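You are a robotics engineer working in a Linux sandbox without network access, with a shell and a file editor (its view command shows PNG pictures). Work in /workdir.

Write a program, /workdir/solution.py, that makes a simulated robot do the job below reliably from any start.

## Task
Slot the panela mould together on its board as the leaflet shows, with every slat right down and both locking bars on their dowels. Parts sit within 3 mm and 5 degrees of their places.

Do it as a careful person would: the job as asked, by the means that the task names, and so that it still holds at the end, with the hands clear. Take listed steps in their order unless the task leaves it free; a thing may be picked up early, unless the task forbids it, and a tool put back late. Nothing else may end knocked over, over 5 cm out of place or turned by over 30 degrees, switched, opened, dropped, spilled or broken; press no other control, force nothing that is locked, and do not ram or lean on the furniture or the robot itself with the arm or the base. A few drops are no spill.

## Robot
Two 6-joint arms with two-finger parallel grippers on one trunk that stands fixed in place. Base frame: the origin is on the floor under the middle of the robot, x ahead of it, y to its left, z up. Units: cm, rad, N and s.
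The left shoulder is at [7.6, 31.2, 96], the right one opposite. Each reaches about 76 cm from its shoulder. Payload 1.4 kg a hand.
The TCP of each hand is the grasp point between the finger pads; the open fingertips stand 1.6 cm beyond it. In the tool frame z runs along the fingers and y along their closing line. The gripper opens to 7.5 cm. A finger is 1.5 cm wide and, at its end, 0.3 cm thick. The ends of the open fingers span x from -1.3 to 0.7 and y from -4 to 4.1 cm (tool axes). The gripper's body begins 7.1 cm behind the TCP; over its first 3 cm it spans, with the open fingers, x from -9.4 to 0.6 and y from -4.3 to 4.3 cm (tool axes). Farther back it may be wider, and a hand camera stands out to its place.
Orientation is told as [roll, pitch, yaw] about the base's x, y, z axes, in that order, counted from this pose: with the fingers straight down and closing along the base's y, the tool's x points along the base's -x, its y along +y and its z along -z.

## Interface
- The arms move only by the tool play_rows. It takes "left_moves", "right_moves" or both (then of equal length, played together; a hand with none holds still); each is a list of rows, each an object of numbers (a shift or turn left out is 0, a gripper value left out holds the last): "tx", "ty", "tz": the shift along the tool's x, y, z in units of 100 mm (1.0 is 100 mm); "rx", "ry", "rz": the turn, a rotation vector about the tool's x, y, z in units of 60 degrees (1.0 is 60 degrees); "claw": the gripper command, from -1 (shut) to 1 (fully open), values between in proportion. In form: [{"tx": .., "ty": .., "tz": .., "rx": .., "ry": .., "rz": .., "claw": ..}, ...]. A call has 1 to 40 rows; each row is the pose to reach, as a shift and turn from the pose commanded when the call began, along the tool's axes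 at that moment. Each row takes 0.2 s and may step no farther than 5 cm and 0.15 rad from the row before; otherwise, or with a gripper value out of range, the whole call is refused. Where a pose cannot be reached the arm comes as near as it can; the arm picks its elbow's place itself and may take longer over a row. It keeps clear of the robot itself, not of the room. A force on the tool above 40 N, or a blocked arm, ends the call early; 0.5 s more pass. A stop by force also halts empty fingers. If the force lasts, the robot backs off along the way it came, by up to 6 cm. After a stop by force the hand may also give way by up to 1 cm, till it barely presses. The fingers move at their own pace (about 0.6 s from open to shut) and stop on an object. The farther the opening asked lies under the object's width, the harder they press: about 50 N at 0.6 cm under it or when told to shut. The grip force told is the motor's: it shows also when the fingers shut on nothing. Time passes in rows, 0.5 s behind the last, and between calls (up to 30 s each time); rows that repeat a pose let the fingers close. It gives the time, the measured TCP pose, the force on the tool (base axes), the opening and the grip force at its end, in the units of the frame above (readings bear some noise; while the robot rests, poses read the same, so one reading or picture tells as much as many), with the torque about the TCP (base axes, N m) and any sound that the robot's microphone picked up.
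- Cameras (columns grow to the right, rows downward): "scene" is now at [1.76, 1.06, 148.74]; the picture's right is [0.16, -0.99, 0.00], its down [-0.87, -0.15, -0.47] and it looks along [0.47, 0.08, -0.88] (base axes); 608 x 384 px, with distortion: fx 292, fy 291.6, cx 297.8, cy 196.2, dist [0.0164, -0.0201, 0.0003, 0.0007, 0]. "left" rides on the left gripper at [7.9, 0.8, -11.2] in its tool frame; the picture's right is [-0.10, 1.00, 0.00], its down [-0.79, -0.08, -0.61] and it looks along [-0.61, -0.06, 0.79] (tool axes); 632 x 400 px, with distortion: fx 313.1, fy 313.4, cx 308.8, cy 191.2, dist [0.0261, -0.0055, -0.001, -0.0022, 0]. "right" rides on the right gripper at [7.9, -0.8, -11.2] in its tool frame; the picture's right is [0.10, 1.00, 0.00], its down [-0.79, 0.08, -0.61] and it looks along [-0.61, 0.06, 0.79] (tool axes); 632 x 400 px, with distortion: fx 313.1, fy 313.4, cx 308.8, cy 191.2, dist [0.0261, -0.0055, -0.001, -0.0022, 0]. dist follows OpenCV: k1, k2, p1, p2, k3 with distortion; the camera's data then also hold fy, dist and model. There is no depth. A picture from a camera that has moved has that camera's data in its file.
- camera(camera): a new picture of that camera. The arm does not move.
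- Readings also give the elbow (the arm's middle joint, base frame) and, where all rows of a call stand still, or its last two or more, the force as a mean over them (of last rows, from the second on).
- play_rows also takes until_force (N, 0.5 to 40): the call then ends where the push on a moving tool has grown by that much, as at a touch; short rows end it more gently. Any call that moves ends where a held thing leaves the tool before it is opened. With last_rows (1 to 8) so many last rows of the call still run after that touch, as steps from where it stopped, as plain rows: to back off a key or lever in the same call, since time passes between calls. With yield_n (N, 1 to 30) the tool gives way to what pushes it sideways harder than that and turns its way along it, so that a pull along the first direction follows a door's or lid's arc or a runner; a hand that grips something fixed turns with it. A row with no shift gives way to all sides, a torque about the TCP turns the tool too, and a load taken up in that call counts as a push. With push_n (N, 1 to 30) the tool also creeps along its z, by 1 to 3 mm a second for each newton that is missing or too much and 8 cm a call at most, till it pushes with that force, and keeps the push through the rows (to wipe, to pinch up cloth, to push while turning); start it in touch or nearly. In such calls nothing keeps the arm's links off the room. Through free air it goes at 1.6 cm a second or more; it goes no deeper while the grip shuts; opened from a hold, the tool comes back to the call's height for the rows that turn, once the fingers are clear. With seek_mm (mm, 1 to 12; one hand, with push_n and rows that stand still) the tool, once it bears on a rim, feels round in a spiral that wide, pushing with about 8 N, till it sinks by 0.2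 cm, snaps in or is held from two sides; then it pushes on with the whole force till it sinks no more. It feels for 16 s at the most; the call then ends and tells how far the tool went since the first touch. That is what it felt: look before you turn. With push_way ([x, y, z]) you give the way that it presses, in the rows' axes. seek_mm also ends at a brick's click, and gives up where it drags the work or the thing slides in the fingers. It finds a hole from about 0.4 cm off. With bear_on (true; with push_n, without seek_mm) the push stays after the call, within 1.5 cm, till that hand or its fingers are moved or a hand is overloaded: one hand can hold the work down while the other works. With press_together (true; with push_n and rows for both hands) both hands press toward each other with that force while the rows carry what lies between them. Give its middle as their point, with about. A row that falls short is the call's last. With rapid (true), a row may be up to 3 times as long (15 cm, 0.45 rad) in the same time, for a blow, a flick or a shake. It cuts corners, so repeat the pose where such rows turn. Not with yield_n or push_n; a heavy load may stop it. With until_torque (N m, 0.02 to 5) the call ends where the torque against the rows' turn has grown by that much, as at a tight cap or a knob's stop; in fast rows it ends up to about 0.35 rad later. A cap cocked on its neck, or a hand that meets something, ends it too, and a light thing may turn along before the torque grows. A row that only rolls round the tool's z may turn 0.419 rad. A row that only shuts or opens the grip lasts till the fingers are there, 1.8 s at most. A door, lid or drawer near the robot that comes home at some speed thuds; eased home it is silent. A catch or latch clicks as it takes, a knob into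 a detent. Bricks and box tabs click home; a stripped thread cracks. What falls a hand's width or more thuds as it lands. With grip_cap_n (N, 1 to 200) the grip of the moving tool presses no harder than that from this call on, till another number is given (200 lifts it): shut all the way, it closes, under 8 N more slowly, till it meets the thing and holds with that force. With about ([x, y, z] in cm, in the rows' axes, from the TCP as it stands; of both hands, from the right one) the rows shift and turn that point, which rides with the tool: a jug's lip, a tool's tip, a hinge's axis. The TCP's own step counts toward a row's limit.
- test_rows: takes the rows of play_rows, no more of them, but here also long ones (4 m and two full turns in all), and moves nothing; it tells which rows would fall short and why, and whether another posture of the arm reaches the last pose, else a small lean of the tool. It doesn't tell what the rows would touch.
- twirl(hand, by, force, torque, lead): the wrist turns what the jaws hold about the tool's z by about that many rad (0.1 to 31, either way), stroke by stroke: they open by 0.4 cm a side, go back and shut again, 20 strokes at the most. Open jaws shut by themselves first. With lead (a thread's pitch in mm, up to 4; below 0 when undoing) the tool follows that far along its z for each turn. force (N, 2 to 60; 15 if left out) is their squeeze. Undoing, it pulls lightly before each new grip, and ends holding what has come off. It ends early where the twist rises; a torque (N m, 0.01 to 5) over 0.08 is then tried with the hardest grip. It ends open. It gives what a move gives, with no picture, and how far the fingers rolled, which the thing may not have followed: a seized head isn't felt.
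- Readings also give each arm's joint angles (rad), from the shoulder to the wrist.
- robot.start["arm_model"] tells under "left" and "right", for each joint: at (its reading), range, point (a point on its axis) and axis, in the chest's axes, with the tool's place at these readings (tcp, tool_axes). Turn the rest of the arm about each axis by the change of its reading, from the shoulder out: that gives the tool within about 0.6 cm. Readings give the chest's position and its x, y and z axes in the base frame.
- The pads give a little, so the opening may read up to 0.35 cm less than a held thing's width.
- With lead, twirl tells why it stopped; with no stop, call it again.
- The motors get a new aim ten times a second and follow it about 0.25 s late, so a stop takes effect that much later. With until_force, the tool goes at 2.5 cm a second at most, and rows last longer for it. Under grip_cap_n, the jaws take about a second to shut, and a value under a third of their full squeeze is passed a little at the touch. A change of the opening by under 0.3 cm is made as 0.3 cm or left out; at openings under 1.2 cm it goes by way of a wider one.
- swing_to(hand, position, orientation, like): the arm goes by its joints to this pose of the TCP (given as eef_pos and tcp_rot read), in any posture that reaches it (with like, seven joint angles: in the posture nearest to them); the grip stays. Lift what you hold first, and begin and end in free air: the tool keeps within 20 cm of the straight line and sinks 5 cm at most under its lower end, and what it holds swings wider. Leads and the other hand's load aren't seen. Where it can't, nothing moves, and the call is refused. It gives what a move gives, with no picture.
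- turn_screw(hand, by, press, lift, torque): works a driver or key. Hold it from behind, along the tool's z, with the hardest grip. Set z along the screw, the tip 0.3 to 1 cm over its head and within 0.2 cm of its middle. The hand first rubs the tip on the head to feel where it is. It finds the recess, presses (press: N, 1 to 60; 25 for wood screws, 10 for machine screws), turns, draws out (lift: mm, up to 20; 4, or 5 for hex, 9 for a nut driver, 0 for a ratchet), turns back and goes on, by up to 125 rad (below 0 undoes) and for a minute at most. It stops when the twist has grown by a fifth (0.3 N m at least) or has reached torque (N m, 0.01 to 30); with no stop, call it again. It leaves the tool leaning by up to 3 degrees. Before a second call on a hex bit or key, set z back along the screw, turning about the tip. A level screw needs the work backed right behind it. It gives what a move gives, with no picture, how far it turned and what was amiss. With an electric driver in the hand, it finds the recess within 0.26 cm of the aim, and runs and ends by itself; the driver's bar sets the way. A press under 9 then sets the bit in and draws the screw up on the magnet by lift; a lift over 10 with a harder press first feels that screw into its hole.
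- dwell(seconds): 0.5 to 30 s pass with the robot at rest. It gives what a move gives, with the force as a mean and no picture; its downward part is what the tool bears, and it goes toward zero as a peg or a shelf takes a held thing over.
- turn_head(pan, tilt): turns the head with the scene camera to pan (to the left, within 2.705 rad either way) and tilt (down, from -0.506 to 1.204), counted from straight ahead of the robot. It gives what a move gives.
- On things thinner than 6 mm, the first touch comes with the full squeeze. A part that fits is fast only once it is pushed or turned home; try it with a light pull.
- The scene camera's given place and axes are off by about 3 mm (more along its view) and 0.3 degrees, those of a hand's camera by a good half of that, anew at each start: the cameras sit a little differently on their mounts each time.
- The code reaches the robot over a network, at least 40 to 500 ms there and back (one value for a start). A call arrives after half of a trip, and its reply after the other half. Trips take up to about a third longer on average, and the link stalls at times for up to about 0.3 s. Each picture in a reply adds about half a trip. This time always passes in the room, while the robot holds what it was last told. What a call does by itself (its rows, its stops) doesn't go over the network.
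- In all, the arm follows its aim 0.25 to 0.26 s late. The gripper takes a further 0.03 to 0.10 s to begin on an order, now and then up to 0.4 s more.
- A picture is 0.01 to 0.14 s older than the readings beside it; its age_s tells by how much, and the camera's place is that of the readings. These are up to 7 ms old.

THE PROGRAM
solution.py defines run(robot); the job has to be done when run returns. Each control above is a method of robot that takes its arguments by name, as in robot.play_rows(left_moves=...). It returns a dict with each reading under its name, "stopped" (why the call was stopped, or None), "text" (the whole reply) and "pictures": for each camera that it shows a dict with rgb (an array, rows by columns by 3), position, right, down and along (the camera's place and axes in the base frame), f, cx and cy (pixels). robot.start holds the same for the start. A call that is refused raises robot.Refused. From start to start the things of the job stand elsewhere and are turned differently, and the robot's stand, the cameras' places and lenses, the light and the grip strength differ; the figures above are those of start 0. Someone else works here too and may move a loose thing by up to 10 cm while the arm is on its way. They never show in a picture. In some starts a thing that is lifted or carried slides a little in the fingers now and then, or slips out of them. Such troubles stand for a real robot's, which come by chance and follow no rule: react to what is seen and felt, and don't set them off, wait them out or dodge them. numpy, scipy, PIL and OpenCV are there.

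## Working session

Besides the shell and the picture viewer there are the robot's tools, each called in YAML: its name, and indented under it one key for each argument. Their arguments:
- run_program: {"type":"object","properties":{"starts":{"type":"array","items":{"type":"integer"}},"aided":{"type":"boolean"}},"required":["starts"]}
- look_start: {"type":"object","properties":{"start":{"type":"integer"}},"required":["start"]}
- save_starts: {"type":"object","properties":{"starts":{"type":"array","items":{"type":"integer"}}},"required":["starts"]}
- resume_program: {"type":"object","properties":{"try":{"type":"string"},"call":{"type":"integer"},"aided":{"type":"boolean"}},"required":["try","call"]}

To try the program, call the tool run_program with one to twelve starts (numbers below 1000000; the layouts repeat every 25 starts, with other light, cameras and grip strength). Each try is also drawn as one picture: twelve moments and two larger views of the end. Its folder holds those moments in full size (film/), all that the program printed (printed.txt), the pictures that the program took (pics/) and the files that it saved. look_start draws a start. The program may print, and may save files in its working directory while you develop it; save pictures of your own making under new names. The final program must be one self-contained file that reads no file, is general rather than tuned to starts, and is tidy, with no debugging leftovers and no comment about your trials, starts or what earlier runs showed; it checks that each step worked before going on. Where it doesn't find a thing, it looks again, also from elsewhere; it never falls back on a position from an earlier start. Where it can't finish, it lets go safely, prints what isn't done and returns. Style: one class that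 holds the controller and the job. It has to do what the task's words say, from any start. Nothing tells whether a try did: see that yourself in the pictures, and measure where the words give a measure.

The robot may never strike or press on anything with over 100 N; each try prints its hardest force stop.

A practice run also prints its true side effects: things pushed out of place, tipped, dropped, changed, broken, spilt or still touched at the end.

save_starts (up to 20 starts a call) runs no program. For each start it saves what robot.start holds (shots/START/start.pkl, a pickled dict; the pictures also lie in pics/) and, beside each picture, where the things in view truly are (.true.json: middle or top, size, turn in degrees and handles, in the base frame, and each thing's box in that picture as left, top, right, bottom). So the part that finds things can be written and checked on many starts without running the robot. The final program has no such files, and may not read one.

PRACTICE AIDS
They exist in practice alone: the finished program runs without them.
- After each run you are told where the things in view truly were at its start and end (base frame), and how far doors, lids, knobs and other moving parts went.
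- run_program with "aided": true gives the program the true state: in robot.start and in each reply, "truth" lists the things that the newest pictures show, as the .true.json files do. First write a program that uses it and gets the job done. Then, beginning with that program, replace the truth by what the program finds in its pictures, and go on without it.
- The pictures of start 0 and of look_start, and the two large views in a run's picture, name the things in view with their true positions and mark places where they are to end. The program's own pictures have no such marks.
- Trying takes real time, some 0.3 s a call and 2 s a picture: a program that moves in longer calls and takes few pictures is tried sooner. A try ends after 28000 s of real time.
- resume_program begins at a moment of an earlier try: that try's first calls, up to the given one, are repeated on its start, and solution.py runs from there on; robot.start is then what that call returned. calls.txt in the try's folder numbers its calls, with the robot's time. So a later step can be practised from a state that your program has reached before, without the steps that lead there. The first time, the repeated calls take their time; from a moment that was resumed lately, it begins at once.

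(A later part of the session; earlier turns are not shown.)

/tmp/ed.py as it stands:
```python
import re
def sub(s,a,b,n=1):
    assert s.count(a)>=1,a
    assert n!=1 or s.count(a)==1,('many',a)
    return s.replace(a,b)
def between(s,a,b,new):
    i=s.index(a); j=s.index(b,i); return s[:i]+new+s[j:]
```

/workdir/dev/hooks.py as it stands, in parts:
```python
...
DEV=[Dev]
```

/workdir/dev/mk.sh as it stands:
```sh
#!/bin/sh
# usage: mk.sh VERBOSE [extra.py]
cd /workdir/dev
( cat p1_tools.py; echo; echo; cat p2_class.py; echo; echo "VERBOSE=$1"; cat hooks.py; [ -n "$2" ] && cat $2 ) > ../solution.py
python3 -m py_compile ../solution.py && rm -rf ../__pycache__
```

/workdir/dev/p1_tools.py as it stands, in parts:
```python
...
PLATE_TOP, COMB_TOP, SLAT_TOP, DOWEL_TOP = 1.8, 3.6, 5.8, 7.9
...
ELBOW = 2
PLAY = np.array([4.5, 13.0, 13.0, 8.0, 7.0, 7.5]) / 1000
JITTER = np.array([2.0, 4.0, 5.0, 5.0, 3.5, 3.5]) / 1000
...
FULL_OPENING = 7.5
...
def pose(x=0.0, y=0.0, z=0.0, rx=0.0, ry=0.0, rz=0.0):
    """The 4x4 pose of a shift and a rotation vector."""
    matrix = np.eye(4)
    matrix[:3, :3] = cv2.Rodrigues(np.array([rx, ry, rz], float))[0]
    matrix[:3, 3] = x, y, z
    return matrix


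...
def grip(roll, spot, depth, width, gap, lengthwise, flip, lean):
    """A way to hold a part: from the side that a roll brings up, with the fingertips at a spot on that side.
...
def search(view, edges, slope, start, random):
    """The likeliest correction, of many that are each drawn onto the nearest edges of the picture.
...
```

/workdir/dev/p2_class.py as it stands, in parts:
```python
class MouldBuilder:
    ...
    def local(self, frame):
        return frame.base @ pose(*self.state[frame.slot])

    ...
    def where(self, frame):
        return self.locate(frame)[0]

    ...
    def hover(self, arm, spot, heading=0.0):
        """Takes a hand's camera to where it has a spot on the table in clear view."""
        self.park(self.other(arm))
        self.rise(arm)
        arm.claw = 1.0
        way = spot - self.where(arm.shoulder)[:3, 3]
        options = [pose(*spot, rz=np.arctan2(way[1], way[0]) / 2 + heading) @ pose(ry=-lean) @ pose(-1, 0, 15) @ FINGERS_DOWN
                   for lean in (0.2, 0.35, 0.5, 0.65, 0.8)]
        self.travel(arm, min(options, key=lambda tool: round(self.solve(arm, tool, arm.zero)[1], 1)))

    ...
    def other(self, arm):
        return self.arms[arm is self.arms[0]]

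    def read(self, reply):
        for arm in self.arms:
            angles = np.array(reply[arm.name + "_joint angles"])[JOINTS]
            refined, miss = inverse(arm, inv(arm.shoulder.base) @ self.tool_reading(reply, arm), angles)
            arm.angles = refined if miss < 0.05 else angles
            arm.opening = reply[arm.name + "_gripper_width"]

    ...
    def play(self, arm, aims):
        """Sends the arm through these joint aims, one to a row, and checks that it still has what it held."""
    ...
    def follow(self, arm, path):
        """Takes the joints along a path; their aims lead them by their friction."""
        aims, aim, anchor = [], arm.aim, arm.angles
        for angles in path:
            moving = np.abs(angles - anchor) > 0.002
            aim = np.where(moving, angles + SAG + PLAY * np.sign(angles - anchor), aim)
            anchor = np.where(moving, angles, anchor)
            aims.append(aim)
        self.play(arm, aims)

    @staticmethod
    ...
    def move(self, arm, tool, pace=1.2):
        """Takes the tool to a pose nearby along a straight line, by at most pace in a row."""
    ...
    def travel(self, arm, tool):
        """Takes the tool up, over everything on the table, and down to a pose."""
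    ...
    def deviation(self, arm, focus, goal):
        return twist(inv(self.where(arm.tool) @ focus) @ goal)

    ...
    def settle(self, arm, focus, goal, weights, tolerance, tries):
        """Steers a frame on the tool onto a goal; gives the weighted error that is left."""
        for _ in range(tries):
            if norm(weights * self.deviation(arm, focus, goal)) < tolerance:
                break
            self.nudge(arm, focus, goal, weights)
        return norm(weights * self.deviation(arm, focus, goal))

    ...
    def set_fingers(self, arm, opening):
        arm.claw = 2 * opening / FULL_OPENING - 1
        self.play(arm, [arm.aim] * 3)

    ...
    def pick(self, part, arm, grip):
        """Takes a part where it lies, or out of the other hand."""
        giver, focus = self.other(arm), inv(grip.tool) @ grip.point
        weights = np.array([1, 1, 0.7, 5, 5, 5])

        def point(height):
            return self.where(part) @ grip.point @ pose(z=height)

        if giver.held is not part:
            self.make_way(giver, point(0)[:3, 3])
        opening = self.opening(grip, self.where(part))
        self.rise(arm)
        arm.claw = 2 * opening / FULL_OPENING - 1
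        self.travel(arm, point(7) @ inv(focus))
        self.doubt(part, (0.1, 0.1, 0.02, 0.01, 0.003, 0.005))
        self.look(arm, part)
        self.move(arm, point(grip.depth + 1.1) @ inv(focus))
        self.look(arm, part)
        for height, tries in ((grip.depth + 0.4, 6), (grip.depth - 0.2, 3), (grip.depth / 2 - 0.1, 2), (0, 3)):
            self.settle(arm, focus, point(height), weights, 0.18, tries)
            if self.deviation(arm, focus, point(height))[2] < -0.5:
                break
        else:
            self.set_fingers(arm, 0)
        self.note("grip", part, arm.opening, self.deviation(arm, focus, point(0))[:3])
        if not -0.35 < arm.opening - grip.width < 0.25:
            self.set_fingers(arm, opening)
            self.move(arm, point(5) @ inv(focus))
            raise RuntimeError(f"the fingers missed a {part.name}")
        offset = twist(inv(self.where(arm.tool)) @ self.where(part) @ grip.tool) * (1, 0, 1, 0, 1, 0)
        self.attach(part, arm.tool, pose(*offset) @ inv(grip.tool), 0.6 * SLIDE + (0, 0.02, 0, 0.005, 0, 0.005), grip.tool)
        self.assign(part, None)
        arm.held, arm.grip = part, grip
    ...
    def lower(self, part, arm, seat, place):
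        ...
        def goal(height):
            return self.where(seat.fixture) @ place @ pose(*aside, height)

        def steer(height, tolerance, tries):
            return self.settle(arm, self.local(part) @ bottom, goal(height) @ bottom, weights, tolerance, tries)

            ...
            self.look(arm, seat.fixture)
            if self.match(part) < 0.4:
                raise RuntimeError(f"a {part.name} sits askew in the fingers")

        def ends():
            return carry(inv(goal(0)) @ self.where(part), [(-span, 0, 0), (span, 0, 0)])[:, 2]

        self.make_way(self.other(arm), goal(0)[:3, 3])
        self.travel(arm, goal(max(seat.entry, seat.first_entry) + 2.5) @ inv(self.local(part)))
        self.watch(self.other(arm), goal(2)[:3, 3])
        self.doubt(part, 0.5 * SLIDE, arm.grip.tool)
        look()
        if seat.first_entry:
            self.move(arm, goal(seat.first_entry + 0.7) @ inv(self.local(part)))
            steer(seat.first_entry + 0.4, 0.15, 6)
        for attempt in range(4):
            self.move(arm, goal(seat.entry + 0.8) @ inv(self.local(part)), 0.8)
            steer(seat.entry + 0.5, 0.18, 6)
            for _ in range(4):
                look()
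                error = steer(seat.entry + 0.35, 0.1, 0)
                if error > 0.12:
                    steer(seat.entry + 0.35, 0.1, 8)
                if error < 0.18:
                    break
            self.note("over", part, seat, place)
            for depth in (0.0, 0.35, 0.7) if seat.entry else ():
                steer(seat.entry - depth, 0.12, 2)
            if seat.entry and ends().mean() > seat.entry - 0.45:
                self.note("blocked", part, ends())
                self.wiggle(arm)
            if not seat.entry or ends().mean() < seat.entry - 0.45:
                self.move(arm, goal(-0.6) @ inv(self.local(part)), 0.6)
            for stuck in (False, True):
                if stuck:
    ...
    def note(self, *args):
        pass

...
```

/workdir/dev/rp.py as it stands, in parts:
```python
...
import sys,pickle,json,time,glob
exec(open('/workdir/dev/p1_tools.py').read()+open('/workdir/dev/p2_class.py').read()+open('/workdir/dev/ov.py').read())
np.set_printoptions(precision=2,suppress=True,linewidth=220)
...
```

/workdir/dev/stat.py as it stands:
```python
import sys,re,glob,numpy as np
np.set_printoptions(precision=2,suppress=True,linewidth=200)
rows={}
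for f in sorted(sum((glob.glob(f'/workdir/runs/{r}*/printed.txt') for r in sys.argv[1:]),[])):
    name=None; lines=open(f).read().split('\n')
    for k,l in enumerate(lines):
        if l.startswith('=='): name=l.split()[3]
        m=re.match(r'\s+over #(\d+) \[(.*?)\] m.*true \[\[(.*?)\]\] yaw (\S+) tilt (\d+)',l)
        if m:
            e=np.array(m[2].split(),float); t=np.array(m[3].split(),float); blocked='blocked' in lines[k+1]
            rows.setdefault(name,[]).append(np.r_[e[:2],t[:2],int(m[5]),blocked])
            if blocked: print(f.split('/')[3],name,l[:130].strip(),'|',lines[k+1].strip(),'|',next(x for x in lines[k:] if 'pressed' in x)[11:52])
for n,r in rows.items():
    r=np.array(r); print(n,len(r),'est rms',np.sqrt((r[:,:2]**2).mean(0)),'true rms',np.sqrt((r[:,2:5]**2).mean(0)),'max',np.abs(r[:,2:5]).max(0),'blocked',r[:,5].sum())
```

```bash
cd /workdir/dev; python3 fr.py | tail -9; grep -n "grip #" /workdir/runs/00[89]*/printed.txt | awk '{$1="";print}' | python3 -c "
import sys,re,numpy as np
R=[]
for l in sys.stdin:
    m=re.search(r'grip #(\d+) (\w+) \w+ ([\d.]+) \[(.*)\]',l); R.append((m[2],float(m[3]),*map(float,m[4].split())))
for k in('long','cross','locking'):
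    a=np.array([r[1:] for r in R if r[0]==k]); print(k,len(a),np.percentile(a,[0,5,50,95,100],axis=0).round(2).T)
"; sed -n 1,30p /workdir/runs/009_start12/printed.txt | cut -c1-200
```

```text
start15 L 105 play [ 1. 11.  4.  6.  5.  4.] sag [ 3.  2. -5.  0.  0.  1.] sd [3. 7. 7. 6. 4. 3.]
start15 R 84 play [-2. 13.  0.  2.  6.  4.] sag [ 1. -2. -3. -5.  1.  0.] sd [2. 6. 6. 7. 3. 3.]
259.0 daim [  -0.   -5.  182. -181.  -23.   -0.] dq [   2.   -6.  171. -177.  -14.    2.] lead [  2. -18.  21. -17.  -5.   1.]
261.0 daim [ -0.  41.  -0.  -8.  18. -11.] dq [ -0.   5.  14. -17.   7.  -9.] lead [ 2. 18.  7. -8.  6. -2.]
262.0 daim [  0.  -0. -27.  -0.   0.  12.] dq [  0.  18. -27.   2.   2.   5.] lead [  2.  -0.   8. -10.   5.   5.]
263.0 daim [  0. -14.   0.  33.   0.   0.] dq [ 0. -1.  8. 14. -1. -0.] lead [  1. -13.  -1.   9.   6.   5.]
264.0 daim [  0. -10.   0. -19.   0.  -0.] dq [-3. -0. -7. -4.  2.  4.] lead [  4. -23.   6.  -6.   3.   1.]
265.0 daim [  0.  -6.   0.  18. -18. -12.] dq [  3.  -5.   2.   9. -15.  -8.] lead [  1. -25.   4.   3.   1.  -3.]
266.0 daim [  0.  -0. -25.  -0.  19.  13.] dq [ -1.  -6. -22.   6.  12.   5.] lead [  2. -19.   2.  -3.   7.   5.]
long 36 [[ 4.17  4.18  4.2   4.21  4.22]
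 [-0.1  -0.08  0.01  0.09  0.16]
 [-0.23 -0.08  0.03  0.11  0.3 ]
 [-0.13 -0.08  0.1   0.2   0.3 ]]
cross 82 [[ 0.88  0.9   0.9   0.93  4.97]
 [-0.33 -0.14 -0.    0.12  0.17]
 [-0.17 -0.09 -0.    0.15  0.23]
 [-2.56 -0.09  0.08  0.23  0.4 ]]
locking 22 [[ 1.68  1.69  1.71  1.73  1.73]
 [-0.16 -0.1   0.02  0.12  0.36]
 [-0.15 -0.1  -0.02  0.15  0.23]
 [-0.18 -0.17  0.01  0.17  0.26]]
   find #2 long rack 0.89
   find #2 cross rack 0.94
   find #2 board 0.84
   sync #2 right False [-1.07 -0.59  0.64 -0.05 -0.    0.93]
  [0] #2 t=1 h survey<explore lr0.81/28 cr0.83/31 bb0.84/56 ls0.88/35 ls0.85/33 ls0.82/32 cs0.90/22 cs0.90/22 cs0.87/23 cs0.92/23 cs0.90/21 lb0.83/13 lb0.79/9 cpu8.0
  [1] #5 t=14 r sight<look cr0.69/72 bb0.93/126 cs0.93/54 cs0.92/51 cs0.57/41 cs0.87/38 cs0.93/43 cpu0.8
   sync #6 left False [0. 0. 0. 0. 0. 0.]
== #9 t=24 long slat by left to board [0.  6.2 0. ] grip [ -2.7   -0.53   2.02  23.51 -23.51  87.75] cost 0.94 
  [2] #9 t=24 l sight<look lr0.77/39 bb0.96/128 ls0.98/79 ls0.86/75 ls0.87/52 lb0.88/46 lb0.89/34 cpu2.0
  [3] #11 t=31 l sight<look lr0.71/29 ls0.93/145 ls0.91/21 lb0.89/43 lb0.90/39 cpu0.3
  [4] #13 t=34 l sight<look lr0.73/22 ls0.92/134 ls0.92/110 lb0.79/27 lb0.85/20 cpu0.4
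   grip #23 long slat 4.2 [ 0.05 -0.05  0.24]
  [5] #28 t=60 l sight<look lr0.60/15 bb0.91/74 ls0.92/134 ls0.85/18 cpu0.2
  [6] #29 t=60 r sight<look lr0.71/15 bb0.87/93 ls0.91/164 ls0.83/23 ls0.85/19 lb0.61/3 lb0.52/4 cpu0.4
  [7] #35 t=66 l sight<look lr0.71/10 bb0.88/63 ls0.91/164 ls0.84/13 cpu0.2
   over #36 [-0.01 -0.09  1.98 -0.12  0.26  0.03] m0.94/155 true [[ 0.02 -0.09  2.  ]] yaw 0.0 tilt 0
  [8] #36 t=66 r sight<look lr0.70/14 bb0.85/84 ls0.94/155 ls0.81/22 ls0.82/19 cpu0.3
  [9] #43 t=74 l sight<look bb0.84/52 ls0.94/155 ls0.79/8 cpu0.2
   pressed #44 [ 0.01  0.06 -0.06  0.05 -0.01 -0.25] m0.92/132 true [[0.12 0.   0.  ]] yaw -1.0 tilt 0
  [10] #44 t=74 r sight<look lr0.70/13 bb0.92/74 ls0.92/132 ls0.83/19 ls0.78/19 cpu0.3
  [11] #48 t=80 l sight<look lr0.49/5 bb0.84/26 ls0.92/132 ls0.62/5 ls0.90/29 cpu0.2
   released #49 [ 0.05  0.02 -0.01 -0.07 -0.04 -0.19] m0.93/194 true [[0.12 0.   0.  ]] yaw -1.0 tilt 0
== #49 t=80 long slat by left to board [0. 0. 0.] grip [ -2.7   -0.28   2.1   15.69 -15.69  89.  ] cost 0.27 
  [12] #49 t=80 r sight<look lr0.77/17 bb0.88/86 ls0.93/194 ls0.88/27 ls0.87/22 lb0.64/4 lb0.52/5 cpu1.7
  [13] #51 t=88 l sight<look lr0.71/62 ls0.91/148 ls0.96/47 lb0.87/28 lb0.89/19 cpu0.2
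  [14] #53 t=90 l sight<look lr0.70/57 ls0.88/149 ls0.95/128 lb0.83/16 lb0.85/15 cpu0.3
   grip #60 long slat 4.2 [0.01 0.07 0.12]
  [15] #66 t=120 l sight<look lr0.59/5 bb0.87/82 ls0.85/48 ls0.88/149 ls0.88/46 cpu0.3
  [16] #67 t=120 r sight<look lr0.81/17 bb0.91/108 ls0.83/49 ls0.90/124 ls0.85/26 lb0.62/4 lb0.57/5 cpu0.3
  [17] #74 t=127 l sight<look bb0.88/84 ls0.92/76 ls0.90/124 ls0.89/43 cpu0.3
```

```bash
cd /workdir/dev; cat > /tmp/e4.py <<'EOF'
exec(open('/tmp/ed.py').read())
p=open('/workdir/dev/p1_tools.py').read(); c=open('/workdir/dev/p2_class.py').read()
p=sub(p,"PLAY = np.array([4.5,","PLAY = np.array([3.0,")
c=sub(c,"pose(-1, 0, 15)","pose(-2.5, 0, 16)")
c=sub(c,"        self.play(arm, aims)\n","        self.play(arm, aims + [aim])\n")
c=between(c,"        for height, tries in ((grip.depth + 0.4, 6)","        self.note(\"grip\"",'''        if all(descend(height, tries) or descend(height, 3) for height, tries in
               ((grip.depth + 0.4, 6), (grip.depth - 0.2, 3), (grip.depth / 2 - 0.1, 2), (0, 3))):
            self.set_fingers(arm, 0)
''')
c=sub(c,"""        if giver.held is not part:
            self.make_way""","""        def descend(height, tries):
            self.settle(arm, focus, point(height), weights, 0.18, tries)
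            return self.deviation(arm, focus, point(height))[2] > -0.5

        if giver.held is not part:
            self.make_way""")
c=sub(c,"""                if error > 0.12:
                    steer(seat.entry + 0.35, 0.1, 8)
""","""                if error > 0.12 and steer(seat.entry + 0.35, 0.1, 8) > 0.8 and error > 0.8:
                    raise RuntimeError(f"something is in the way of a {part.name}")
""")
open('/workdir/dev/p1_tools.py','w').write(p); open('/workdir/dev/p2_class.py','w').write(c)
EOF
python3 /tmp/e4.py; cat > drop.py <<'EOF'
class Drop(Dev):
    """practice only: lets some parts fall after the lift, to exercise the recovery"""
    def pick(s,part,arm,grip):
        handed=s.other(arm).held is part
        super().pick(part,arm,grip)
        if not hasattr(s,'rng'): s.rng=np.random.default_rng(int(abs(s.robot.start['pictures']['scene']['f'])*1000)); s.drops=0
        if handed or getattr(part,'dropped',0) or s.rng.random()>0.5 or s.drops>=4: return
        part.dropped=1; s.drops+=1
        d=s.rng.normal(0,1,3)*(0.7,1.3,0); print(f'   DROP #{s.robot.n}',part.name,d); s.robot.events.append(f'#{s.robot.n}DROP {part.name}')
        s.move(arm,pose(*d)@s.where(arm.tool))
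        arm.claw=2*(grip.width+0.8)/FULL_OPENING-1; s.play(arm,[arm.aim]*4)
        arm.claw=-1.0; s.play(arm,[arm.aim]*4)
DEV.append(Drop)
EOF
./mk.sh 1 drop.py
```

```text
(no output)
```

run_program:
  starts: [11,16,17,18]
  aided: true

```text
start 11: the program ran to its end; ended at 1123 s after 694 calls; force stops 0; side effects: none; picture: runs/010_start11/film.png
truly, at the start (base frame, cm): mould board middle [58.9, 7.1, 78.4], turned -86.0 degrees; long slat middle [52.7, 41.9, 77.3], turned -5.0 degrees; long slat middle [52.4, 37.4, 77.3], turned -5.0 degrees; long slat middle [52.0, 32.9, 77.3], turned -5.0 degrees; cross slat middle [49.0, -15.0, 77.3], turned 6.0 degrees; cross slat middle [49.5, -19.5, 77.3], turned 6.0 degrees; cross slat middle [50.0, -23.9, 77.3], turned 6.0 degrees; cross slat middle [50.5, -28.4, 77.3], turned 6.0 degrees; cross slat middle [51.0, -32.9, 77.3], turned 6.0 degrees; locking bar middle [53.4, 50.8, 76.8], turned -5.0 degrees; locking bar middle [53.1, 46.3, 76.8], turned -5.0 degrees; long slat rack middle [52.7, 41.9, 75.4], turned -95.0 degrees; cross slat rack middle [50.0, -23.9, 75.4], turned -84.0 degrees
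truly, at the end (base frame, cm): mould board middle [58.9, 7.2, 78.4], turned -87.0 degrees; long slat middle [65.0, 7.6, 78.3], turned -87.0 degrees; long slat middle [58.8, 7.2, 78.3], turned -87.0 degrees; long slat middle [52.6, 6.8, 78.3], turned -86.0 degrees; cross slat middle [58.2, 18.0, 78.3], turned 3.0 degrees; cross slat middle [58.5, 12.6, 78.3], turned -177.0 degrees; cross slat middle [58.8, 7.2, 78.3], turned -177.0 degrees; cross slat middle [59.1, 1.8, 78.3], turned 3.0 degrees; cross slat middle [59.5, -3.6, 78.3], turned -177.0 degrees; locking bar middle [58.1, 20.3, 81.0], turned 3.0 degrees; locking bar middle [59.7, -6.0, 81.0], turned 4.0 degrees; long slat rack middle [52.7, 41.9, 75.4], turned -95.0 degrees; cross slat rack middle [50.0, -23.8, 75.4], turned -84.0 degrees
                                                                                                                                                                                                                                                                                                                                                                                                                                                                                                                                                                                                                                                                                                                                                                                                                                                                                                                                                                                                                                                                                                                                                                                                                                                                                                                                                                                                                                                                                                                                                                                                                                                  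                                                                                                                                                                                                                                                                                                                                                                                                                                                                                                                                                             
real 1685 t 1123 calls 694 pics 163 seated [3, 5, 2] #24DROP long slat; #27:a long slat slipped out of the fingers; #87DROP long slat; #90:a long slat slipped out of the fingers; #313:a cross slat slipped out of the fingers; #392DROP cross slat; #395:a cross slat slipped out of the fingers; #522DROP cross slat; #525:a cross slat slipped out of the fingers; #671mismatch

start 16: the program ran to its end; ended at 896 s after 539 calls; force stops 0; side effects: none; picture: runs/010_start16/film.png
truly, at the start (base frame, cm): mould board middle [58.3, 7.9, 78.4], turned -90.0 degrees; long slat middle [52.4, 41.5, 77.3], turned 5.0 degrees; long slat middle [52.8, 37.0, 77.3], turned 5.0 degrees; long slat middle [53.2, 32.6, 77.3], turned 5.0 degrees; cross slat middle [53.6, -16.2, 77.3], turned 7.0 degrees; cross slat middle [54.1, -20.7, 77.3], turned 7.0 degrees; cross slat middle [54.6, -25.2, 77.3], turned 7.0 degrees; cross slat middle [55.1, -29.6, 77.3], turned 7.0 degrees; cross slat middle [55.6, -34.1, 77.3], turned 7.0 degrees; locking bar middle [51.6, 50.5, 76.8], turned 5.0 degrees; locking bar middle [52.0, 46.0, 76.8], turned 5.0 degrees; long slat rack middle [52.4, 41.5, 75.4], turned -85.0 degrees;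 cross slat rack middle [54.6, -25.2, 75.4], turned -83.0 degrees
truly, at the end (base frame, cm): mould board middle [58.3, 7.9, 78.4], turned -90.0 degrees; long slat middle [64.5, 8.0, 78.3], turned -90.0 degrees; long slat middle [58.3, 8.0, 78.3], turned -90.0 degrees; long slat middle [52.1, 7.9, 78.3], turned -90.0 degrees; cross slat middle [58.2, 18.7, 78.3], turned 0.0 degrees; cross slat middle [58.2, 13.3, 78.3], turned -180.0 degrees; cross slat middle [58.3, 8.0, 78.3], turned 0.0 degrees; cross slat middle [58.3, 2.6, 78.3], turned 0.0 degrees; cross slat middle [58.3, -2.8, 78.3], turned 1.0 degrees; locking bar middle [58.3, 21.0, 81.0], turned 0.0 degrees; locking bar middle [58.3, -5.2, 81.0], turned 0.0 degrees; long slat rack middle [52.4, 41.5, 75.4], turned -85.0 degrees; cross slat rack middle [54.6, -25.3, 75.4], turned -84.0 degrees
                                                                                                                                                                                                                                                                                                                                                                                                                                                                                                                                                                                                                                                                                                                                                                                                                                                                                                                                                                                                                                                                                                                                                                                                                                                                                                                                                                                                                                                                                                                                                                                      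                                                                                                                                                                                                                                                                                                                                                                                                                                                                                                                                                                                                                                                                                    
real 1288 t 896 calls 539 pics 132 seated [3, 5, 2] #25DROP long slat; #28:a long slat slipped out of the fingers; #113DROP long slat; #116:a long slat slipped out of the fingers; #179DROP cross slat; #182:a cross slat slipped out of the fingers; #248DROP cross slat; #251:a cross slat slipped out of the fingers

start 17: the program ran to its end; ended at 1240 s after 645 calls; force stops 0; side effects: none; picture: runs/010_start17/film.png
truly, at the start (base frame, cm): mould board middle [57.2, 7.1, 78.4], turned -92.0 degrees; long slat middle [53.0, 36.8, 77.3], turned -1.0 degrees; long slat middle [52.8, 32.3, 77.3], turned -1.0 degrees; long slat middle [52.7, 27.8, 77.3], turned -1.0 degrees; cross slat middle [57.9, -15.8, 77.3], turned -11.0 degrees; cross slat middle [57.1, -20.2, 77.3], turned -11.0 degrees; cross slat middle [56.3, -24.7, 77.3], turned -11.0 degrees; cross slat middle [55.5, -29.1, 77.3], turned -11.0 degrees; cross slat middle [54.6, -33.5, 77.3], turned -11.0 degrees; locking bar middle [53.2, 45.8, 76.8], turned -1.0 degrees; locking bar middle [53.1, 41.3, 76.8], turned -1.0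 degrees; long slat rack middle [53.0, 36.8, 75.4], turned -91.0 degrees; cross slat rack middle [56.3, -24.7, 75.4], turned -101.0 degrees
truly, at the end (base frame, cm): mould board middle [57.2, 7.1, 78.4], turned -92.0 degrees; long slat middle [63.3, 6.9, 78.3], turned -92.0 degrees; long slat middle [57.2, 7.1, 78.3], turned -92.0 degrees; long slat middle [50.9, 7.2, 78.3], turned -92.0 degrees; cross slat middle [57.5, 17.9, 78.3], turned -2.0 degrees; cross slat middle [57.3, 12.5, 78.3], turned 178.0 degrees; cross slat middle [57.2, 7.0, 78.3], turned -2.0 degrees; cross slat middle [57.0, 1.7, 78.3], turned -2.0 degrees; cross slat middle [56.7, -3.7, 78.3], turned -1.0 degrees; locking bar middle [57.7, 20.2, 81.0], turned -2.0 degrees; locking bar middle [56.7, -6.0, 81.0], turned -2.0 degrees; long slat rack middle [53.0, 36.8, 75.4], turned -91.0 degrees; cross slat rack middle [56.3, -24.7, 75.4], turned -101.0 degrees
                                                                                                                                                                                                                                                                                                                                                                                                                                                                                                                                                                                                                                                                                                                                                                                                                                                                                                                                                                                                                                                                                                                                                                                                                                                                                                                                                                                                                                                                                                      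                                                                                                                                                                                                                                                                                                                                                                                                                                                                                                                                                                                                                                                                                                                                                                 
real 1768 t 1239 calls 645 pics 163 seated [3, 5, 2] #24DROP long slat; #27:a long slat slipped out of the fingers; #211DROP cross slat; #214:a cross slat slipped out of the fingers; #312DROP cross slat; #315:a cross slat slipped out of the fingers; #376DROP cross slat; #379:a cross slat slipped out of the fingers

start 18: the program ran to its end; ended at 979 s after 550 calls; force stops 0; side effects: none; picture: runs/010_start18/film.png
truly, at the start (base frame, cm): mould board middle [57.0, 7.4, 78.4], turned -91.0 degrees; long slat middle [54.7, 39.0, 77.3], turned -6.0 degrees; long slat middle [54.2, 34.5, 77.3], turned -6.0 degrees; long slat middle [53.7, 30.0, 77.3], turned -6.0 degrees; cross slat middle [49.5, -12.5, 77.3], turned -2.0 degrees; cross slat middle [49.4, -17.0, 77.3], turned -2.0 degrees; cross slat middle [49.2, -21.5, 77.3], turned -2.0 degrees; cross slat middle [49.1, -26.0, 77.3], turned -2.0 degrees; cross slat middle [49.0, -30.5, 77.3], turned -2.0 degrees; locking bar middle [55.7, 47.9, 76.8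], turned -6.0 degrees; locking bar middle [55.2, 43.4, 76.8], turned -6.0 degrees; long slat rack middle [54.7, 39.0, 75.4], turned -96.0 degrees; cross slat rack middle [49.2, -21.5, 75.4], turned -92.0 degrees
truly, at the end (base frame, cm): mould board middle [57.0, 7.5, 78.4], turned -91.0 degrees; long slat middle [63.2, 7.4, 78.3], turned -91.0 degrees; long slat middle [57.0, 7.4, 78.3], turned -91.0 degrees; long slat middle [50.7, 7.6, 78.3], turned -91.0 degrees; cross slat middle [57.1, 18.3, 78.3], turned -1.0 degrees; cross slat middle [57.0, 12.9, 78.3], turned -1.0 degrees; cross slat middle [56.9, 7.5, 78.3], turned -1.0 degrees; cross slat middle [56.9, 2.1, 78.3], turned -1.0 degrees; cross slat middle [56.8, -3.3, 78.3], turned -1.0 degrees; locking bar middle [57.2, 20.5, 81.0], turned -1.0 degrees; locking bar middle [56.8, -5.7, 81.0], turned -1.0 degrees; long slat rack middle [54.7, 39.0, 75.4], turned -96.0 degrees; cross slat rack middle [49.2, -21.5, 75.4], turned -92.0 degrees
                                                                                                                                                                                                                                                                                                                                                                                                                                                                                                                                                                                                                                                                                                                                                                                                                                                                                                                                                                                                                                                                                                                                                                                                                                                                                                                                                                                                                               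                                                                                                                                                                                                                                                                                                                                                                                                                                                                                                                                                                                                                                                                                                                                                                                                                                                                                                                           
real 1368 t 979 calls 550 pics 131 seated [3, 5, 2] #196:a cross slat slipped out of the fingers; #220DROP cross slat; #223:a cross slat slipped out of the fingers; #422DROP locking bar; #425:a locking bar slipped out of the fingers
```

```bash
cd /workdir/runs; for r in 010_start*; do echo $r; grep -h "hunt\|DROP #\|HANDOVER\|blocked\|mismatch\|Setback" $r/printed.txt | grep -v "^real" | cut -c1-190; done; cd ../dev; python3 stat.py 010 | tail -3
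```

```text
010_start11
   DROP #24 long slat [-0.36 -1.02  0.  ]
Setback: a long slat slipped out of the fingers
   hunt #34 long slat [  0.93   0.93 152.94] [52.05 41.32 78.09] [ 0.49 -0.1  -4.64] ([51.9, 40.9, 78.3], -5.0, 0)
   blocked #65 long slat [1.46 1.4 ]
   DROP #87 long slat [ 0.93 -0.2   0.  ]
Setback: a long slat slipped out of the fingers
   hunt #98 long slat [  0.91   0.91 151.93] [53.16 37.75 77.08] [-0.14 -0.06 -4.63] ([53.1, 37.4, 77.3], -5.0, 0)
   blocked #190 long slat [1.4  1.46]
Setback: a cross slat slipped out of the fingers
   hunt #321 cross slat [ 0.79  0.79 97.51] [47.    1.01 74.86] [ 87.09  -1.13 -82.63] ([46.6, 0.7, 75.0], 98.0, 90)
== #321 t=491 cross slat by right to board [-5.4  0.  90. ] grip [  3.1    1.22  -0.87 -46.72  46.72  80.93] cost 2.95 HANDOVER
   blocked #369 cross slat [1.7  1.56]
   DROP #392 cross slat [ 0.41  1.28 -0.  ]
Setback: a cross slat slipped out of the fingers
   hunt #403 cross slat [  0.91   0.91 146.25] [ 50.96 -25.07  76.56] [89.2  -0.29  6.15] ([50.6, -25.3, 76.8], 6.0, 90)
== #403 t=652 cross slat by right to board [  0.   0. -90.] grip [  3.1    1.31  -1.55 -80.18 -80.18 -61.52] cost 2.20 HANDOVER
   DROP #522 cross slat [ 1.59 -0.11 -0.  ]
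Setback: a cross slat slipped out of the fingers
   hunt #533 cross slat [  0.86   0.86 120.36] [ 52.09 -36.21  75.8 ] [123.81  -0.62   5.47] ([51.7, -36.4, 76.0], 5.0, 124)
== #533 t=865 cross slat by right to board [ 10.8   0.  -90. ] grip [ -3.1    1.31  -1.55 -80.18 -80.18 -61.52] cost 3.69 HANDOVER
   mismatch #671 board 0.32 right
010_start16
   DROP #25 long slat [ 0.67 -2.37 -0.  ]
Setback: a long slat slipped out of the fingers
   hunt #35 long slat [  0.93   0.93 121.88] [53.17 40.01 78.31] [ 0.03 -0.18  5.65] ([53.2, 39.4, 78.3], 5.0, 0)
   DROP #113 long slat [-0.11 -1.58  0.  ]
Setback: a long slat slipped out of the fingers
   hunt #124 long slat [  0.92   0.92 146.89] [52.74 31.86 78.33] [-0.1  -0.18  6.35] ([52.7, 31.3, 78.3], 6.0, 0)
   DROP #179 cross slat [0.62 0.26 0.  ]
Setback: a cross slat slipped out of the fingers
   hunt #190 cross slat [  0.91   0.91 132.78] [ 54.12 -14.96  77.31] [-27.24   0.06   6.91] ([53.8, -15.5, 77.3], 7.0, 27)
   DROP #248 cross slat [ 0.08  5.29 -0.  ]
Setback: a cross slat slipped out of the fingers
   hunt #259 cross slat [  0.91   0.91 165.31] [ 54.38 -17.51  76.8 ] [89.69 -0.25  5.32] ([54.0, -18.0, 76.8], 5.0, 90)
== #259 t=458 cross slat by right to board [ -5.4   0.  -90. ] grip [ -3.25   1.31   0.   -89.44 -11.77  11.77] cost 1.55 HANDOVER
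010_start17
   DROP #24 long slat [-0.35  0.41  0.  ]
Setback: a long slat slipped out of the fingers
   hunt #34 long slat [  0.89   0.89 109.73] [52.27 35.24 76.82] [89.35 -0.11 -1.32] ([52.4, 35.3, 76.8], -1.0, 90)
== #34 t=75 long slat by left to board [ 0.  -6.2  0. ] grip [ -8.1    1.22   0.87 -90.73 -90.73 -52.38] cost 7.34 HANDOVER
   blocked #85 long slat [1.33 1.43]
   DROP #211 cross slat [-0.98 -1.77 -0.  ]
Setback: a cross slat slipped out of the fingers
   hunt #222 cross slat [ 0.95  0.95 90.03] [ 56.26 -17.63  78.33] [  0.06   0.16 -14.68] ([56.2, -17.5, 78.3], -15.0, 0)
   blocked #253 cross slat [1.61 1.51]
   DROP #312 cross slat [0.33 1.06 0.  ]
Setback: a cross slat slipped out of the fingers
   hunt #323 cross slat [  0.91   0.91 111.39] [ 56.91 -22.09  76.88] [ 85.74  -0.6  -10.27] ([56.8, -22.0, 76.8], -10.0, 90)
   DROP #376 cross slat [ 0.36 -1.39 -0.  ]
Setback: a cross slat slipped out of the fingers
   hunt #386 cross slat [ 0.88  0.88 91.66] [57.19  0.18 82.36] [-0.16 -0.15 -1.28] ([57.2, 0.2, 82.3], -1.0, 0)
== #386 t=766 cross slat by right to board [ -5.4   0.  -90. ] grip [ -3.25   1.31   0.   -89.44 -11.77  11.77] cost 1.55 HANDOVER
   blocked #433 cross slat [1.78 1.79]
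   blocked #517 cross slat [1.71 1.66]
010_start18
Setback: a cross slat slipped out of the fingers
   hunt #206 cross slat [  0.9    0.9  105.38] [ 48.53 -16.67  77.13] [-0.19  0.03 -2.  ] ([48.8, -17.0, 77.3], -2.0, 0)
   DROP #220 cross slat [-0.72 -0.8   0.  ]
Setback: a cross slat slipped out of the fingers
   hunt #230 cross slat [  0.9    0.9  143.57] [ 46.41 -15.28  76.66] [-90.44  -0.08  -0.19] ([47.1, -15.6, 76.8], 0.0, 90)
== #230 t=409 cross slat by right to board [-5.4  0.  90. ] grip [  2.95  -1.31   0.    89.44 -11.77 -11.77] cost 1.54 HANDOVER
   DROP #422 locking bar [-0.02  0.51  0.  ]
Setback: a locking bar slipped out of the fingers
   hunt #434 locking bar [ 0.94  0.94 87.35] [54.77 44.79 76.68] [ -0.81   0.24 -15.01] ([55.5, 44.4, 76.8], -15.0, 0)
   blocked #495 locking bar [1.83 2.1 ]
long 13 est rms [0.06 0.06] true rms [0.09 0.09 0.55] max [0.21 0.2  1.  ] blocked 2.0
cross 23 est rms [0.05 0.04] true rms [0.11 0.09 0.88] max [0.25 0.21 3.  ] blocked 2.0
locking 8 est rms [0.06 0.04] true rms [0.13 0.13 0.87] max [0.32 0.22 1.  ] blocked 1.0
```

```bash
cd /workdir/dev; cat > /tmp/e5.py <<'EOF'
exec(open('/tmp/ed.py').read())
c=open('/workdir/dev/p2_class.py').read()
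c=sub(c,"        self.travel(arm, goal(max(seat.entry, seat.first_entry) + 2.5) @ inv(self.local(part)))\n",
"""        dowels = self.where(self.table)[2, 3] + DOWEL_TOP - (goal(0) @ bottom)[2, 3]
        self.travel(arm, goal(max(seat.entry + 2.5, dowels + 0.7)) @ inv(self.local(part)))
""")
c=sub(c,"(0.0, 0.35, 0.7) if seat.entry","(0.0, 0.4, 0.8) if seat.entry")
open('/workdir/dev/p2_class.py','w').write(c)
EOF
python3 /tmp/e5.py; cat > moved.py <<'EOF'
class Moved(Dev):
    """practice only: shifts the estimate of the board or a rack, as if the thing had been moved"""
    def shove(s,fixture,chance):
        if not hasattr(s,'rng'): s.rng=np.random.default_rng(int(abs(s.robot.start['pictures']['scene']['f'])*1000))
        if s.rng.random()>chance: return
        a=s.rng.uniform(0,6.28); r=s.rng.choice([1.0,2.0,3.0,5.0,8.0]); d=np.array([np.clip(r*np.cos(a),-6,2),r*np.sin(a),0]); t=s.rng.normal(0,0.08)
        fixture.base=pose(*d)@fixture.base@pose(rz=t); print(f'   SHOVE #{s.robot.n}',fixture.name,d,np.degrees(t)); s.robot.events.append(f'#{s.robot.n}SHOVE {fixture.name[0]}{r:.0f}')
    def pick(s,part,arm,grip):
        if part.seat: s.shove(part.seat.fixture,0.25)
        super().pick(part,arm,grip)
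    def lower(s,part,arm,seat,place):
        if not part.mishaps>1: s.shove(seat.fixture,0.3)
        return super().lower(part,arm,seat,place)
DEV.append(Moved)
EOF
./mk.sh 1 moved.py
```

```text
(no output)
```

run_program:
  starts: [19,0,3,4]
  aided: true

```text
start 19: the program ran to its end; ended at 1012 s after 602 calls; force stops 2, the hardest at 40 N; side effects: none; picture: runs/011_start19/film.png
truly, at the start (base frame, cm): mould board middle [58.5, 7.2, 78.4], turned -91.0 degrees; long slat middle [54.5, 40.8, 77.3], turned 9.0 degrees; long slat middle [55.2, 36.3, 77.3], turned 9.0 degrees; long slat middle [55.9, 31.9, 77.3], turned 9.0 degrees; cross slat middle [51.9, -15.6, 77.3], turned 3.0 degrees; cross slat middle [52.1, -20.1, 77.3], turned 3.0 degrees; cross slat middle [52.4, -24.6, 77.3], turned 3.0 degrees; cross slat middle [52.6, -29.1, 77.3], turned 3.0 degrees; cross slat middle [52.9, -33.5, 77.3], turned 3.0 degrees; locking bar middle [53.1, 49.7, 76.8], turned 9.0 degrees; locking bar middle [53.8, 45.2, 76.8], turned 9.0 degrees; long slat rack middle [54.5, 40.8, 75.4], turned -81.0 degrees; cross slat rack middle [52.4, -24.6, 75.4], turned -87.0 degrees
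truly, at the end (base frame, cm): mould board middle [58.5, 7.3, 78.4], turned -91.0 degrees; long slat middle [64.7, 7.1, 78.3], turned -91.0 degrees; long slat middle [58.5, 7.2, 78.3], turned -91.0 degrees; long slat middle [52.3, 7.3, 78.3], turned 89.0 degrees; cross slat middle [58.7, 18.1, 78.3], turned -1.0 degrees; cross slat middle [58.6, 12.7, 78.3], turned -1.0 degrees; cross slat middle [58.5, 7.3, 78.3], turned -1.0 degrees; cross slat middle [58.4, 1.9, 78.3], turned -1.0 degrees; cross slat middle [58.3, -3.5, 78.3], turned -1.0 degrees; locking bar middle [58.8, 20.3, 81.0], turned -1.0 degrees; locking bar middle [58.2, -5.9, 81.0], turned 0.0 degrees; long slat rack middle [54.5, 40.8, 75.4], turned -81.0 degrees; cross slat rack middle [52.4, -24.6, 75.4], turned -87.0 degrees
                                                                                                                                                                                                                                                                                                                                                                                                                                                                                                                                                                                                                                                                                                                                                                                                                                                                                                                                                                                                                                                                                                                                                                                                                                                                                                                                                                                                                                                                                                                                                                                                                                                      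                                                                                                                                                                                                                                                                                                                                                                                                                                                                                                                                                                                   
real 1441 t 1012 calls 602 pics 157 seated [3, 5, 2] #62:a long slat slipped out of the fingers; #176:stopped in row 14 (left hand): the force on t; #181absent; #348SHOVE b8; #351:stopped in row 13 (left hand): the force on t; #355absent; #359SHOVE b1; #497mismatch; #516SHOVE l3; #520mismatch; #520:a locking bar is not where it was; #525absent

start 0: the program ran to its end; ended at 929 s after 546 calls; force stops 0; side effects: none; picture: runs/011_start0/film.png
truly, at the start (base frame, cm): mould board middle [53.2, 9.4, 78.4], turned -89.0 degrees; long slat middle [53.8, 40.9, 77.3], turned 5.0 degrees; long slat middle [54.1, 36.4, 77.3], turned 5.0 degrees; long slat middle [54.5, 31.9, 77.3], turned 5.0 degrees; cross slat middle [54.8, -12.1, 77.3], turned 11.0 degrees; cross slat middle [55.7, -16.5, 77.3], turned 11.0 degrees; cross slat middle [56.6, -21.0, 77.3], turned 11.0 degrees; cross slat middle [57.5, -25.4, 77.3], turned 11.0 degrees; cross slat middle [58.4, -29.8, 77.3], turned 11.0 degrees; locking bar middle [53.0, 49.9, 76.8], turned 5.0 degrees; locking bar middle [53.4, 45.4, 76.8], turned 5.0 degrees; long slat rack middle [53.8, 40.9, 75.4], turned -85.0 degrees; cross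 slat rack middle [56.6, -21.0, 75.4], turned -79.0 degrees
truly, at the end (base frame, cm): mould board middle [53.2, 9.4, 78.4], turned -89.0 degrees; long slat middle [59.4, 9.6, 78.3], turned -89.0 degrees; long slat middle [53.2, 9.4, 78.3], turned -89.0 degrees; long slat middle [47.0, 9.3, 78.3], turned 91.0 degrees; cross slat middle [53.0, 20.2, 78.3], turned 1.0 degrees; cross slat middle [53.1, 14.8, 78.3], turned 1.0 degrees; cross slat middle [53.2, 9.4, 78.3], turned 1.0 degrees; cross slat middle [53.3, 4.0, 78.3], turned 1.0 degrees; cross slat middle [53.4, -1.3, 78.3], turned 1.0 degrees; locking bar middle [53.0, 22.4, 81.0], turned 1.0 degrees; locking bar middle [53.4, -3.8, 81.0], turned 1.0 degrees; long slat rack middle [53.8, 40.9, 75.4], turned -85.0 degrees
                                                                                                                                                                                                                                                                                                                                                                                                                                                                                                                                                                                                                                                                                                                                                                                                                                                                                                                                                                                                                                                                                                                                                                                                                                                                                                                                                                                                                                                                                                                                                                                                                                                                  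                                                                                                                                                                                                                                                                                                                                                                                                                        
real 1344 t 929 calls 546 pics 149 seated [3, 5, 2] #67SHOVE b3; #71mismatch; #71:a board is not where it was; #131SHOVE c8; #134mismatch; #134:a cross slat is not where it was; #137absent; #229SHOVE c8; #231mismatch; #231:a cross slat is not where it was; #235absent; #301SHOVE b8; #305mismatch; #305:a board is not where it was; #412SHOVE c8; #414mismatch; #414:a cross slat is not where it was; #418absent; #458SHOVE l3; #461mismatch; #461:a locking bar is not where it was; #466absent

start 3: the program ran to its end; ended at 1175 s after 543 calls; force stops 0; side effects: none; picture: runs/011_start3/film.png
truly, at the start (base frame, cm): mould board middle [56.7, 7.6, 78.4], turned -84.0 degrees; long slat middle [54.9, 42.1, 77.3], turned 20.0 degrees; long slat middle [56.5, 37.8, 77.3], turned 20.0 degrees; long slat middle [58.0, 33.6, 77.3], turned 20.0 degrees; cross slat middle [50.6, -16.9, 77.3], turned 9.0 degrees; cross slat middle [51.3, -21.3, 77.3], turned 9.0 degrees; cross slat middle [52.0, -25.8, 77.3], turned 9.0 degrees; cross slat middle [52.7, -30.2, 77.3], turned 9.0 degrees; cross slat middle [53.4, -34.7, 77.3], turned 9.0 degrees; locking bar middle [51.9, 50.5, 76.8], turned 20.0 degrees; locking bar middle [53.4, 46.3, 76.8], turned 20.0 degrees; cross slat rack middle [52.0, -25.8, 75.4], turned -81.0 degrees; long slat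 rack middle [54.9, 42.1, 75.4], turned -70.0 degrees
truly, at the end (base frame, cm): mould board middle [56.8, 7.4, 78.4], turned -83.0 degrees; long slat middle [62.9, 8.2, 78.3], turned -83.0 degrees; long slat middle [56.7, 7.5, 78.3], turned 97.0 degrees; long slat middle [50.6, 6.8, 78.3], turned 97.0 degrees; cross slat middle [55.5, 18.2, 78.3], turned 7.0 degrees; cross slat middle [56.2, 12.8, 78.3], turned 6.0 degrees; cross slat middle [56.8, 7.5, 78.3], turned 7.0 degrees; cross slat middle [57.4, 2.1, 78.3], turned 7.0 degrees; cross slat middle [58.0, -3.2, 78.3], turned 7.0 degrees; locking bar middle [55.3, 20.4, 81.0], turned 7.0 degrees; locking bar middle [58.3, -5.6, 81.0], turned 7.0 degrees; long slat rack middle [54.9, 42.1, 75.4], turned -70.0 degrees; cross slat rack middle [52.0, -25.8, 75.4], turned -81.0 degrees
                                                                                                                                                                                                                                                                                                                                                                                                                                                                                                                                                                                                                                                                                                                                                                                                                                                                                                                                                                                                                                                                                                                                                                                                                                                                                                                                                                                                                                                                                                                                                                                                       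                                                                                                                                                                                                                                                                                                                                                                                                                                                                           
real 1612 t 1174 calls 543 pics 143 seated [3, 5, 2] #10SHOVE l2; #12mismatch; #12:a long slat is not where it was; #15absent; #57SHOVE l8; #59mismatch; #59:a long slat is not where it was; #63absent; #250SHOVE b2; #255mismatch; #255:a board is not where it was; #340SHOVE c8; #342mismatch; #342:a cross slat is not where it was; #346absent; #390SHOVE c2; #451SHOVE b1; #455mismatch; #455:a board is not where it was; #491SHOVE l2; #494mismatch; #494:a locking bar is not where it was; #499absent

start 4: the program ran to its end; ended at 916 s after 504 calls; force stops 0; side effects: none; picture: runs/011_start4/film.png
truly, at the start (base frame, cm): mould board middle [55.6, 7.0, 78.4], turned -90.0 degrees; long slat middle [55.3, 40.1, 77.3], turned 7.0 degrees; long slat middle [55.8, 35.6, 77.3], turned 7.0 degrees; long slat middle [56.4, 31.1, 77.3], turned 7.0 degrees; cross slat middle [57.6, -15.4, 77.3], turned -3.0 degrees; cross slat middle [57.3, -19.9, 77.3], turned -3.0 degrees; cross slat middle [57.1, -24.4, 77.3], turned -3.0 degrees; cross slat middle [56.8, -28.9, 77.3], turned -3.0 degrees; cross slat middle [56.6, -33.4, 77.3], turned -3.0 degrees; locking bar middle [54.2, 49.0, 76.8], turned 7.0 degrees; locking bar middle [54.7, 44.5, 76.8], turned 7.0 degrees; long slat rack middle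 [55.3, 40.1, 75.4], turned -83.0 degrees; cross slat rack middle [57.1, -24.4, 75.4], turned -93.0 degrees
truly, at the end (base frame, cm): mould board middle [55.6, 7.0, 78.4], turned -90.0 degrees; long slat middle [61.7, 7.0, 78.3], turned -90.0 degrees; long slat middle [55.5, 7.0, 78.3], turned -90.0 degrees; long slat middle [49.3, 7.0, 78.3], turned 90.0 degrees; cross slat middle [55.5, 17.8, 78.3], turned 0.0 degrees; cross slat middle [55.5, 12.4, 78.3], turned 0.0 degrees; cross slat middle [55.5, 7.1, 78.3], turned 0.0 degrees; cross slat middle [55.5, 1.7, 78.3], turned 0.0 degrees; cross slat middle [55.6, -3.8, 78.3], turned 0.0 degrees; locking bar middle [55.5, 20.0, 81.0], turned 0.0 degrees; locking bar middle [55.6, -6.2, 81.0], turned 1.0 degrees; long slat rack middle [55.3, 40.1, 75.4], turned -83.0 degrees; cross slat rack middle [57.1, -24.4, 75.4], turned -93.0 degrees
                                                                                                                                                                                                                                                                                                                                                                                                                                                                                                                                                                                                                                                                                                                                                                                                                                                                                                                                                                                                                                                                                                                                                                                                                                                                                                                                                                                                                                                                                                                                                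                                                                                                                                                                                                                                                                                                                                                                                                                                                                                                                                                                                                                                                                                                                                                                                                                                                                                        
real 1342 t 916 calls 504 pics 139 seated [3, 5, 2] #251SHOVE b1; #294SHOVE c1; #449SHOVE l1; #466SHOVE b3; #469mismatch; #469:a board is not where it was
```

```bash
cd /workdir/runs; grep -v "^  \[" 011_start19/printed.txt | cut -c1-230 | sed -n '/#1[4-9][0-9]/p;/#3[45][0-9]/p'; cat /tmp/c.py
```

```text
   over #160 [ 0.26 -0.07  2.05 -1.54 -0.63 -0.08] m0.78/170 true [[ 0.1 -0.2  2. ]] yaw 0.0 tilt 2
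   pressed #169 [-0.06  0.09 -0.01 -0.47  0.04 -0.02] m0.81/113 true [[-0.   0.1  0. ]] yaw 0.0 tilt 0
   released #174 [-0.03  0.03 -0.   -0.66  0.03 -0.09] m0.95/159 true [[0. 0. 0.]] yaw 0.0 tilt 0
== #174 t=278 long slat by left to board [ 0.  -6.2  0. ] grip [ -2.7   -0.28   2.1   15.69 -15.69  89.  ] cost 0.27 
   sync #174 left True [ 3.23  1.39  7.65 79.09 -4.56 -0.05]
   #176 STOPPED stopped in row 14 (left hand): the force on the tool passed its limit at 40 N (the readings are from after the stop); the commanded pose is now the measured one
   sync #176 left False [ 0. -3.  4. -1.  0.  0.]
   absent #181 long slat
   hunt #185 long slat [  0.91   0.91 145.39] [55.25 32.18 77.48] [-0.05 -0.14  9.24] ([55.9, 31.9, 77.3], 9.0, 0)
== #185 t=309 long slat by left to board [  0.   -6.2 180. ] grip [ -2.7    0.28   2.1  -15.69 -15.69 -89.  ] cost 0.27 
   grip #198 long slat 4.21 [ 0.01 -0.09  0.15]
   pressed #343 [-0.01 -0.03 -0.03 -0.26  0.15 -0.25] m0.82/68 true [[-0.11 -0.    0.  ]] yaw 90.0 tilt 0
   released #348 [ 0.01 -0.01 -0.   -0.31  0.06 -0.09] m0.81/70 true [[-0.11 -0.    0.  ]] yaw 90.0 tilt 0
== #348 t=572 cross slat by left to board [-5.4  0.  90. ] grip [ -3.51   0.     2.07   0.   -25.     0.  ] cost 0.63 
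   SHOVE #348 board [ 2.   -4.93  0.  ] -10.296132156601365
   sync #349 left True [  0.76   1.17   9.92 116.77  -7.29  -5.96]
   #351 STOPPED stopped in row 13 (left hand): the force on the tool passed its limit at 40 N (the readings are from after the stop); the commanded pose is now the measured one
   sync #351 left False [ 0. -3.  4. -1.  0.  0.]
   find #355 board 0.88
   absent #355 cross slat
   hunt #359 cross slat [ 0.87  0.87 74.1 ] [57.81  2.02 78.42] [ 0.01 -0.08 -0.72] ([58.3, 1.9, 78.3], -1.0, 0)
== #359 t=607 cross slat by left to board [-5.4  0.  90. ] grip [ -2.83   0.     2.02   0.   -30.     0.  ] cost 0.75 
   SHOVE #359 board [ 0.9  -0.44  0.  ] -3.5330725941846324
real 1441 t 1012 calls 602 pics 157 seated [3, 5, 2] #62:a long slat slipped out of the fingers; #176:stopped in row 14 (left hand): the force on t; #181absent; #348SHOVE b8; #351:stopped in row 13 (left hand): the force on t; #35
real 1441 t 1012 calls 602 pics 157 seated [3, 5, 2] #62:a long slat slipped out of the fingers; #176:stopped in row 14 (left hand): the force on t; #181absent; #348SHOVE b8; #351:stopped in row 13 (left hand): the force on t; #35
exec(open('/workdir/dev/rp.py').read())
L=load(sys.argv[1])
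for n,k,kw,r in L['calls']:
    if int(sys.argv[2])<=n<=int(sys.argv[3]) and k!='camera':
        a=sys.argv[4]; rows=kw.get(a+'_moves'); 
        print(n,k,len(rows or []),np.array([rows[-1][q] for q in ROW_KEYS[:3]])*10 if rows else '',r[a+'_eef_pos'],r[a+'_tcp_rot'],r[a+'_ft_force'],r[a+'_gripper_width'])
```

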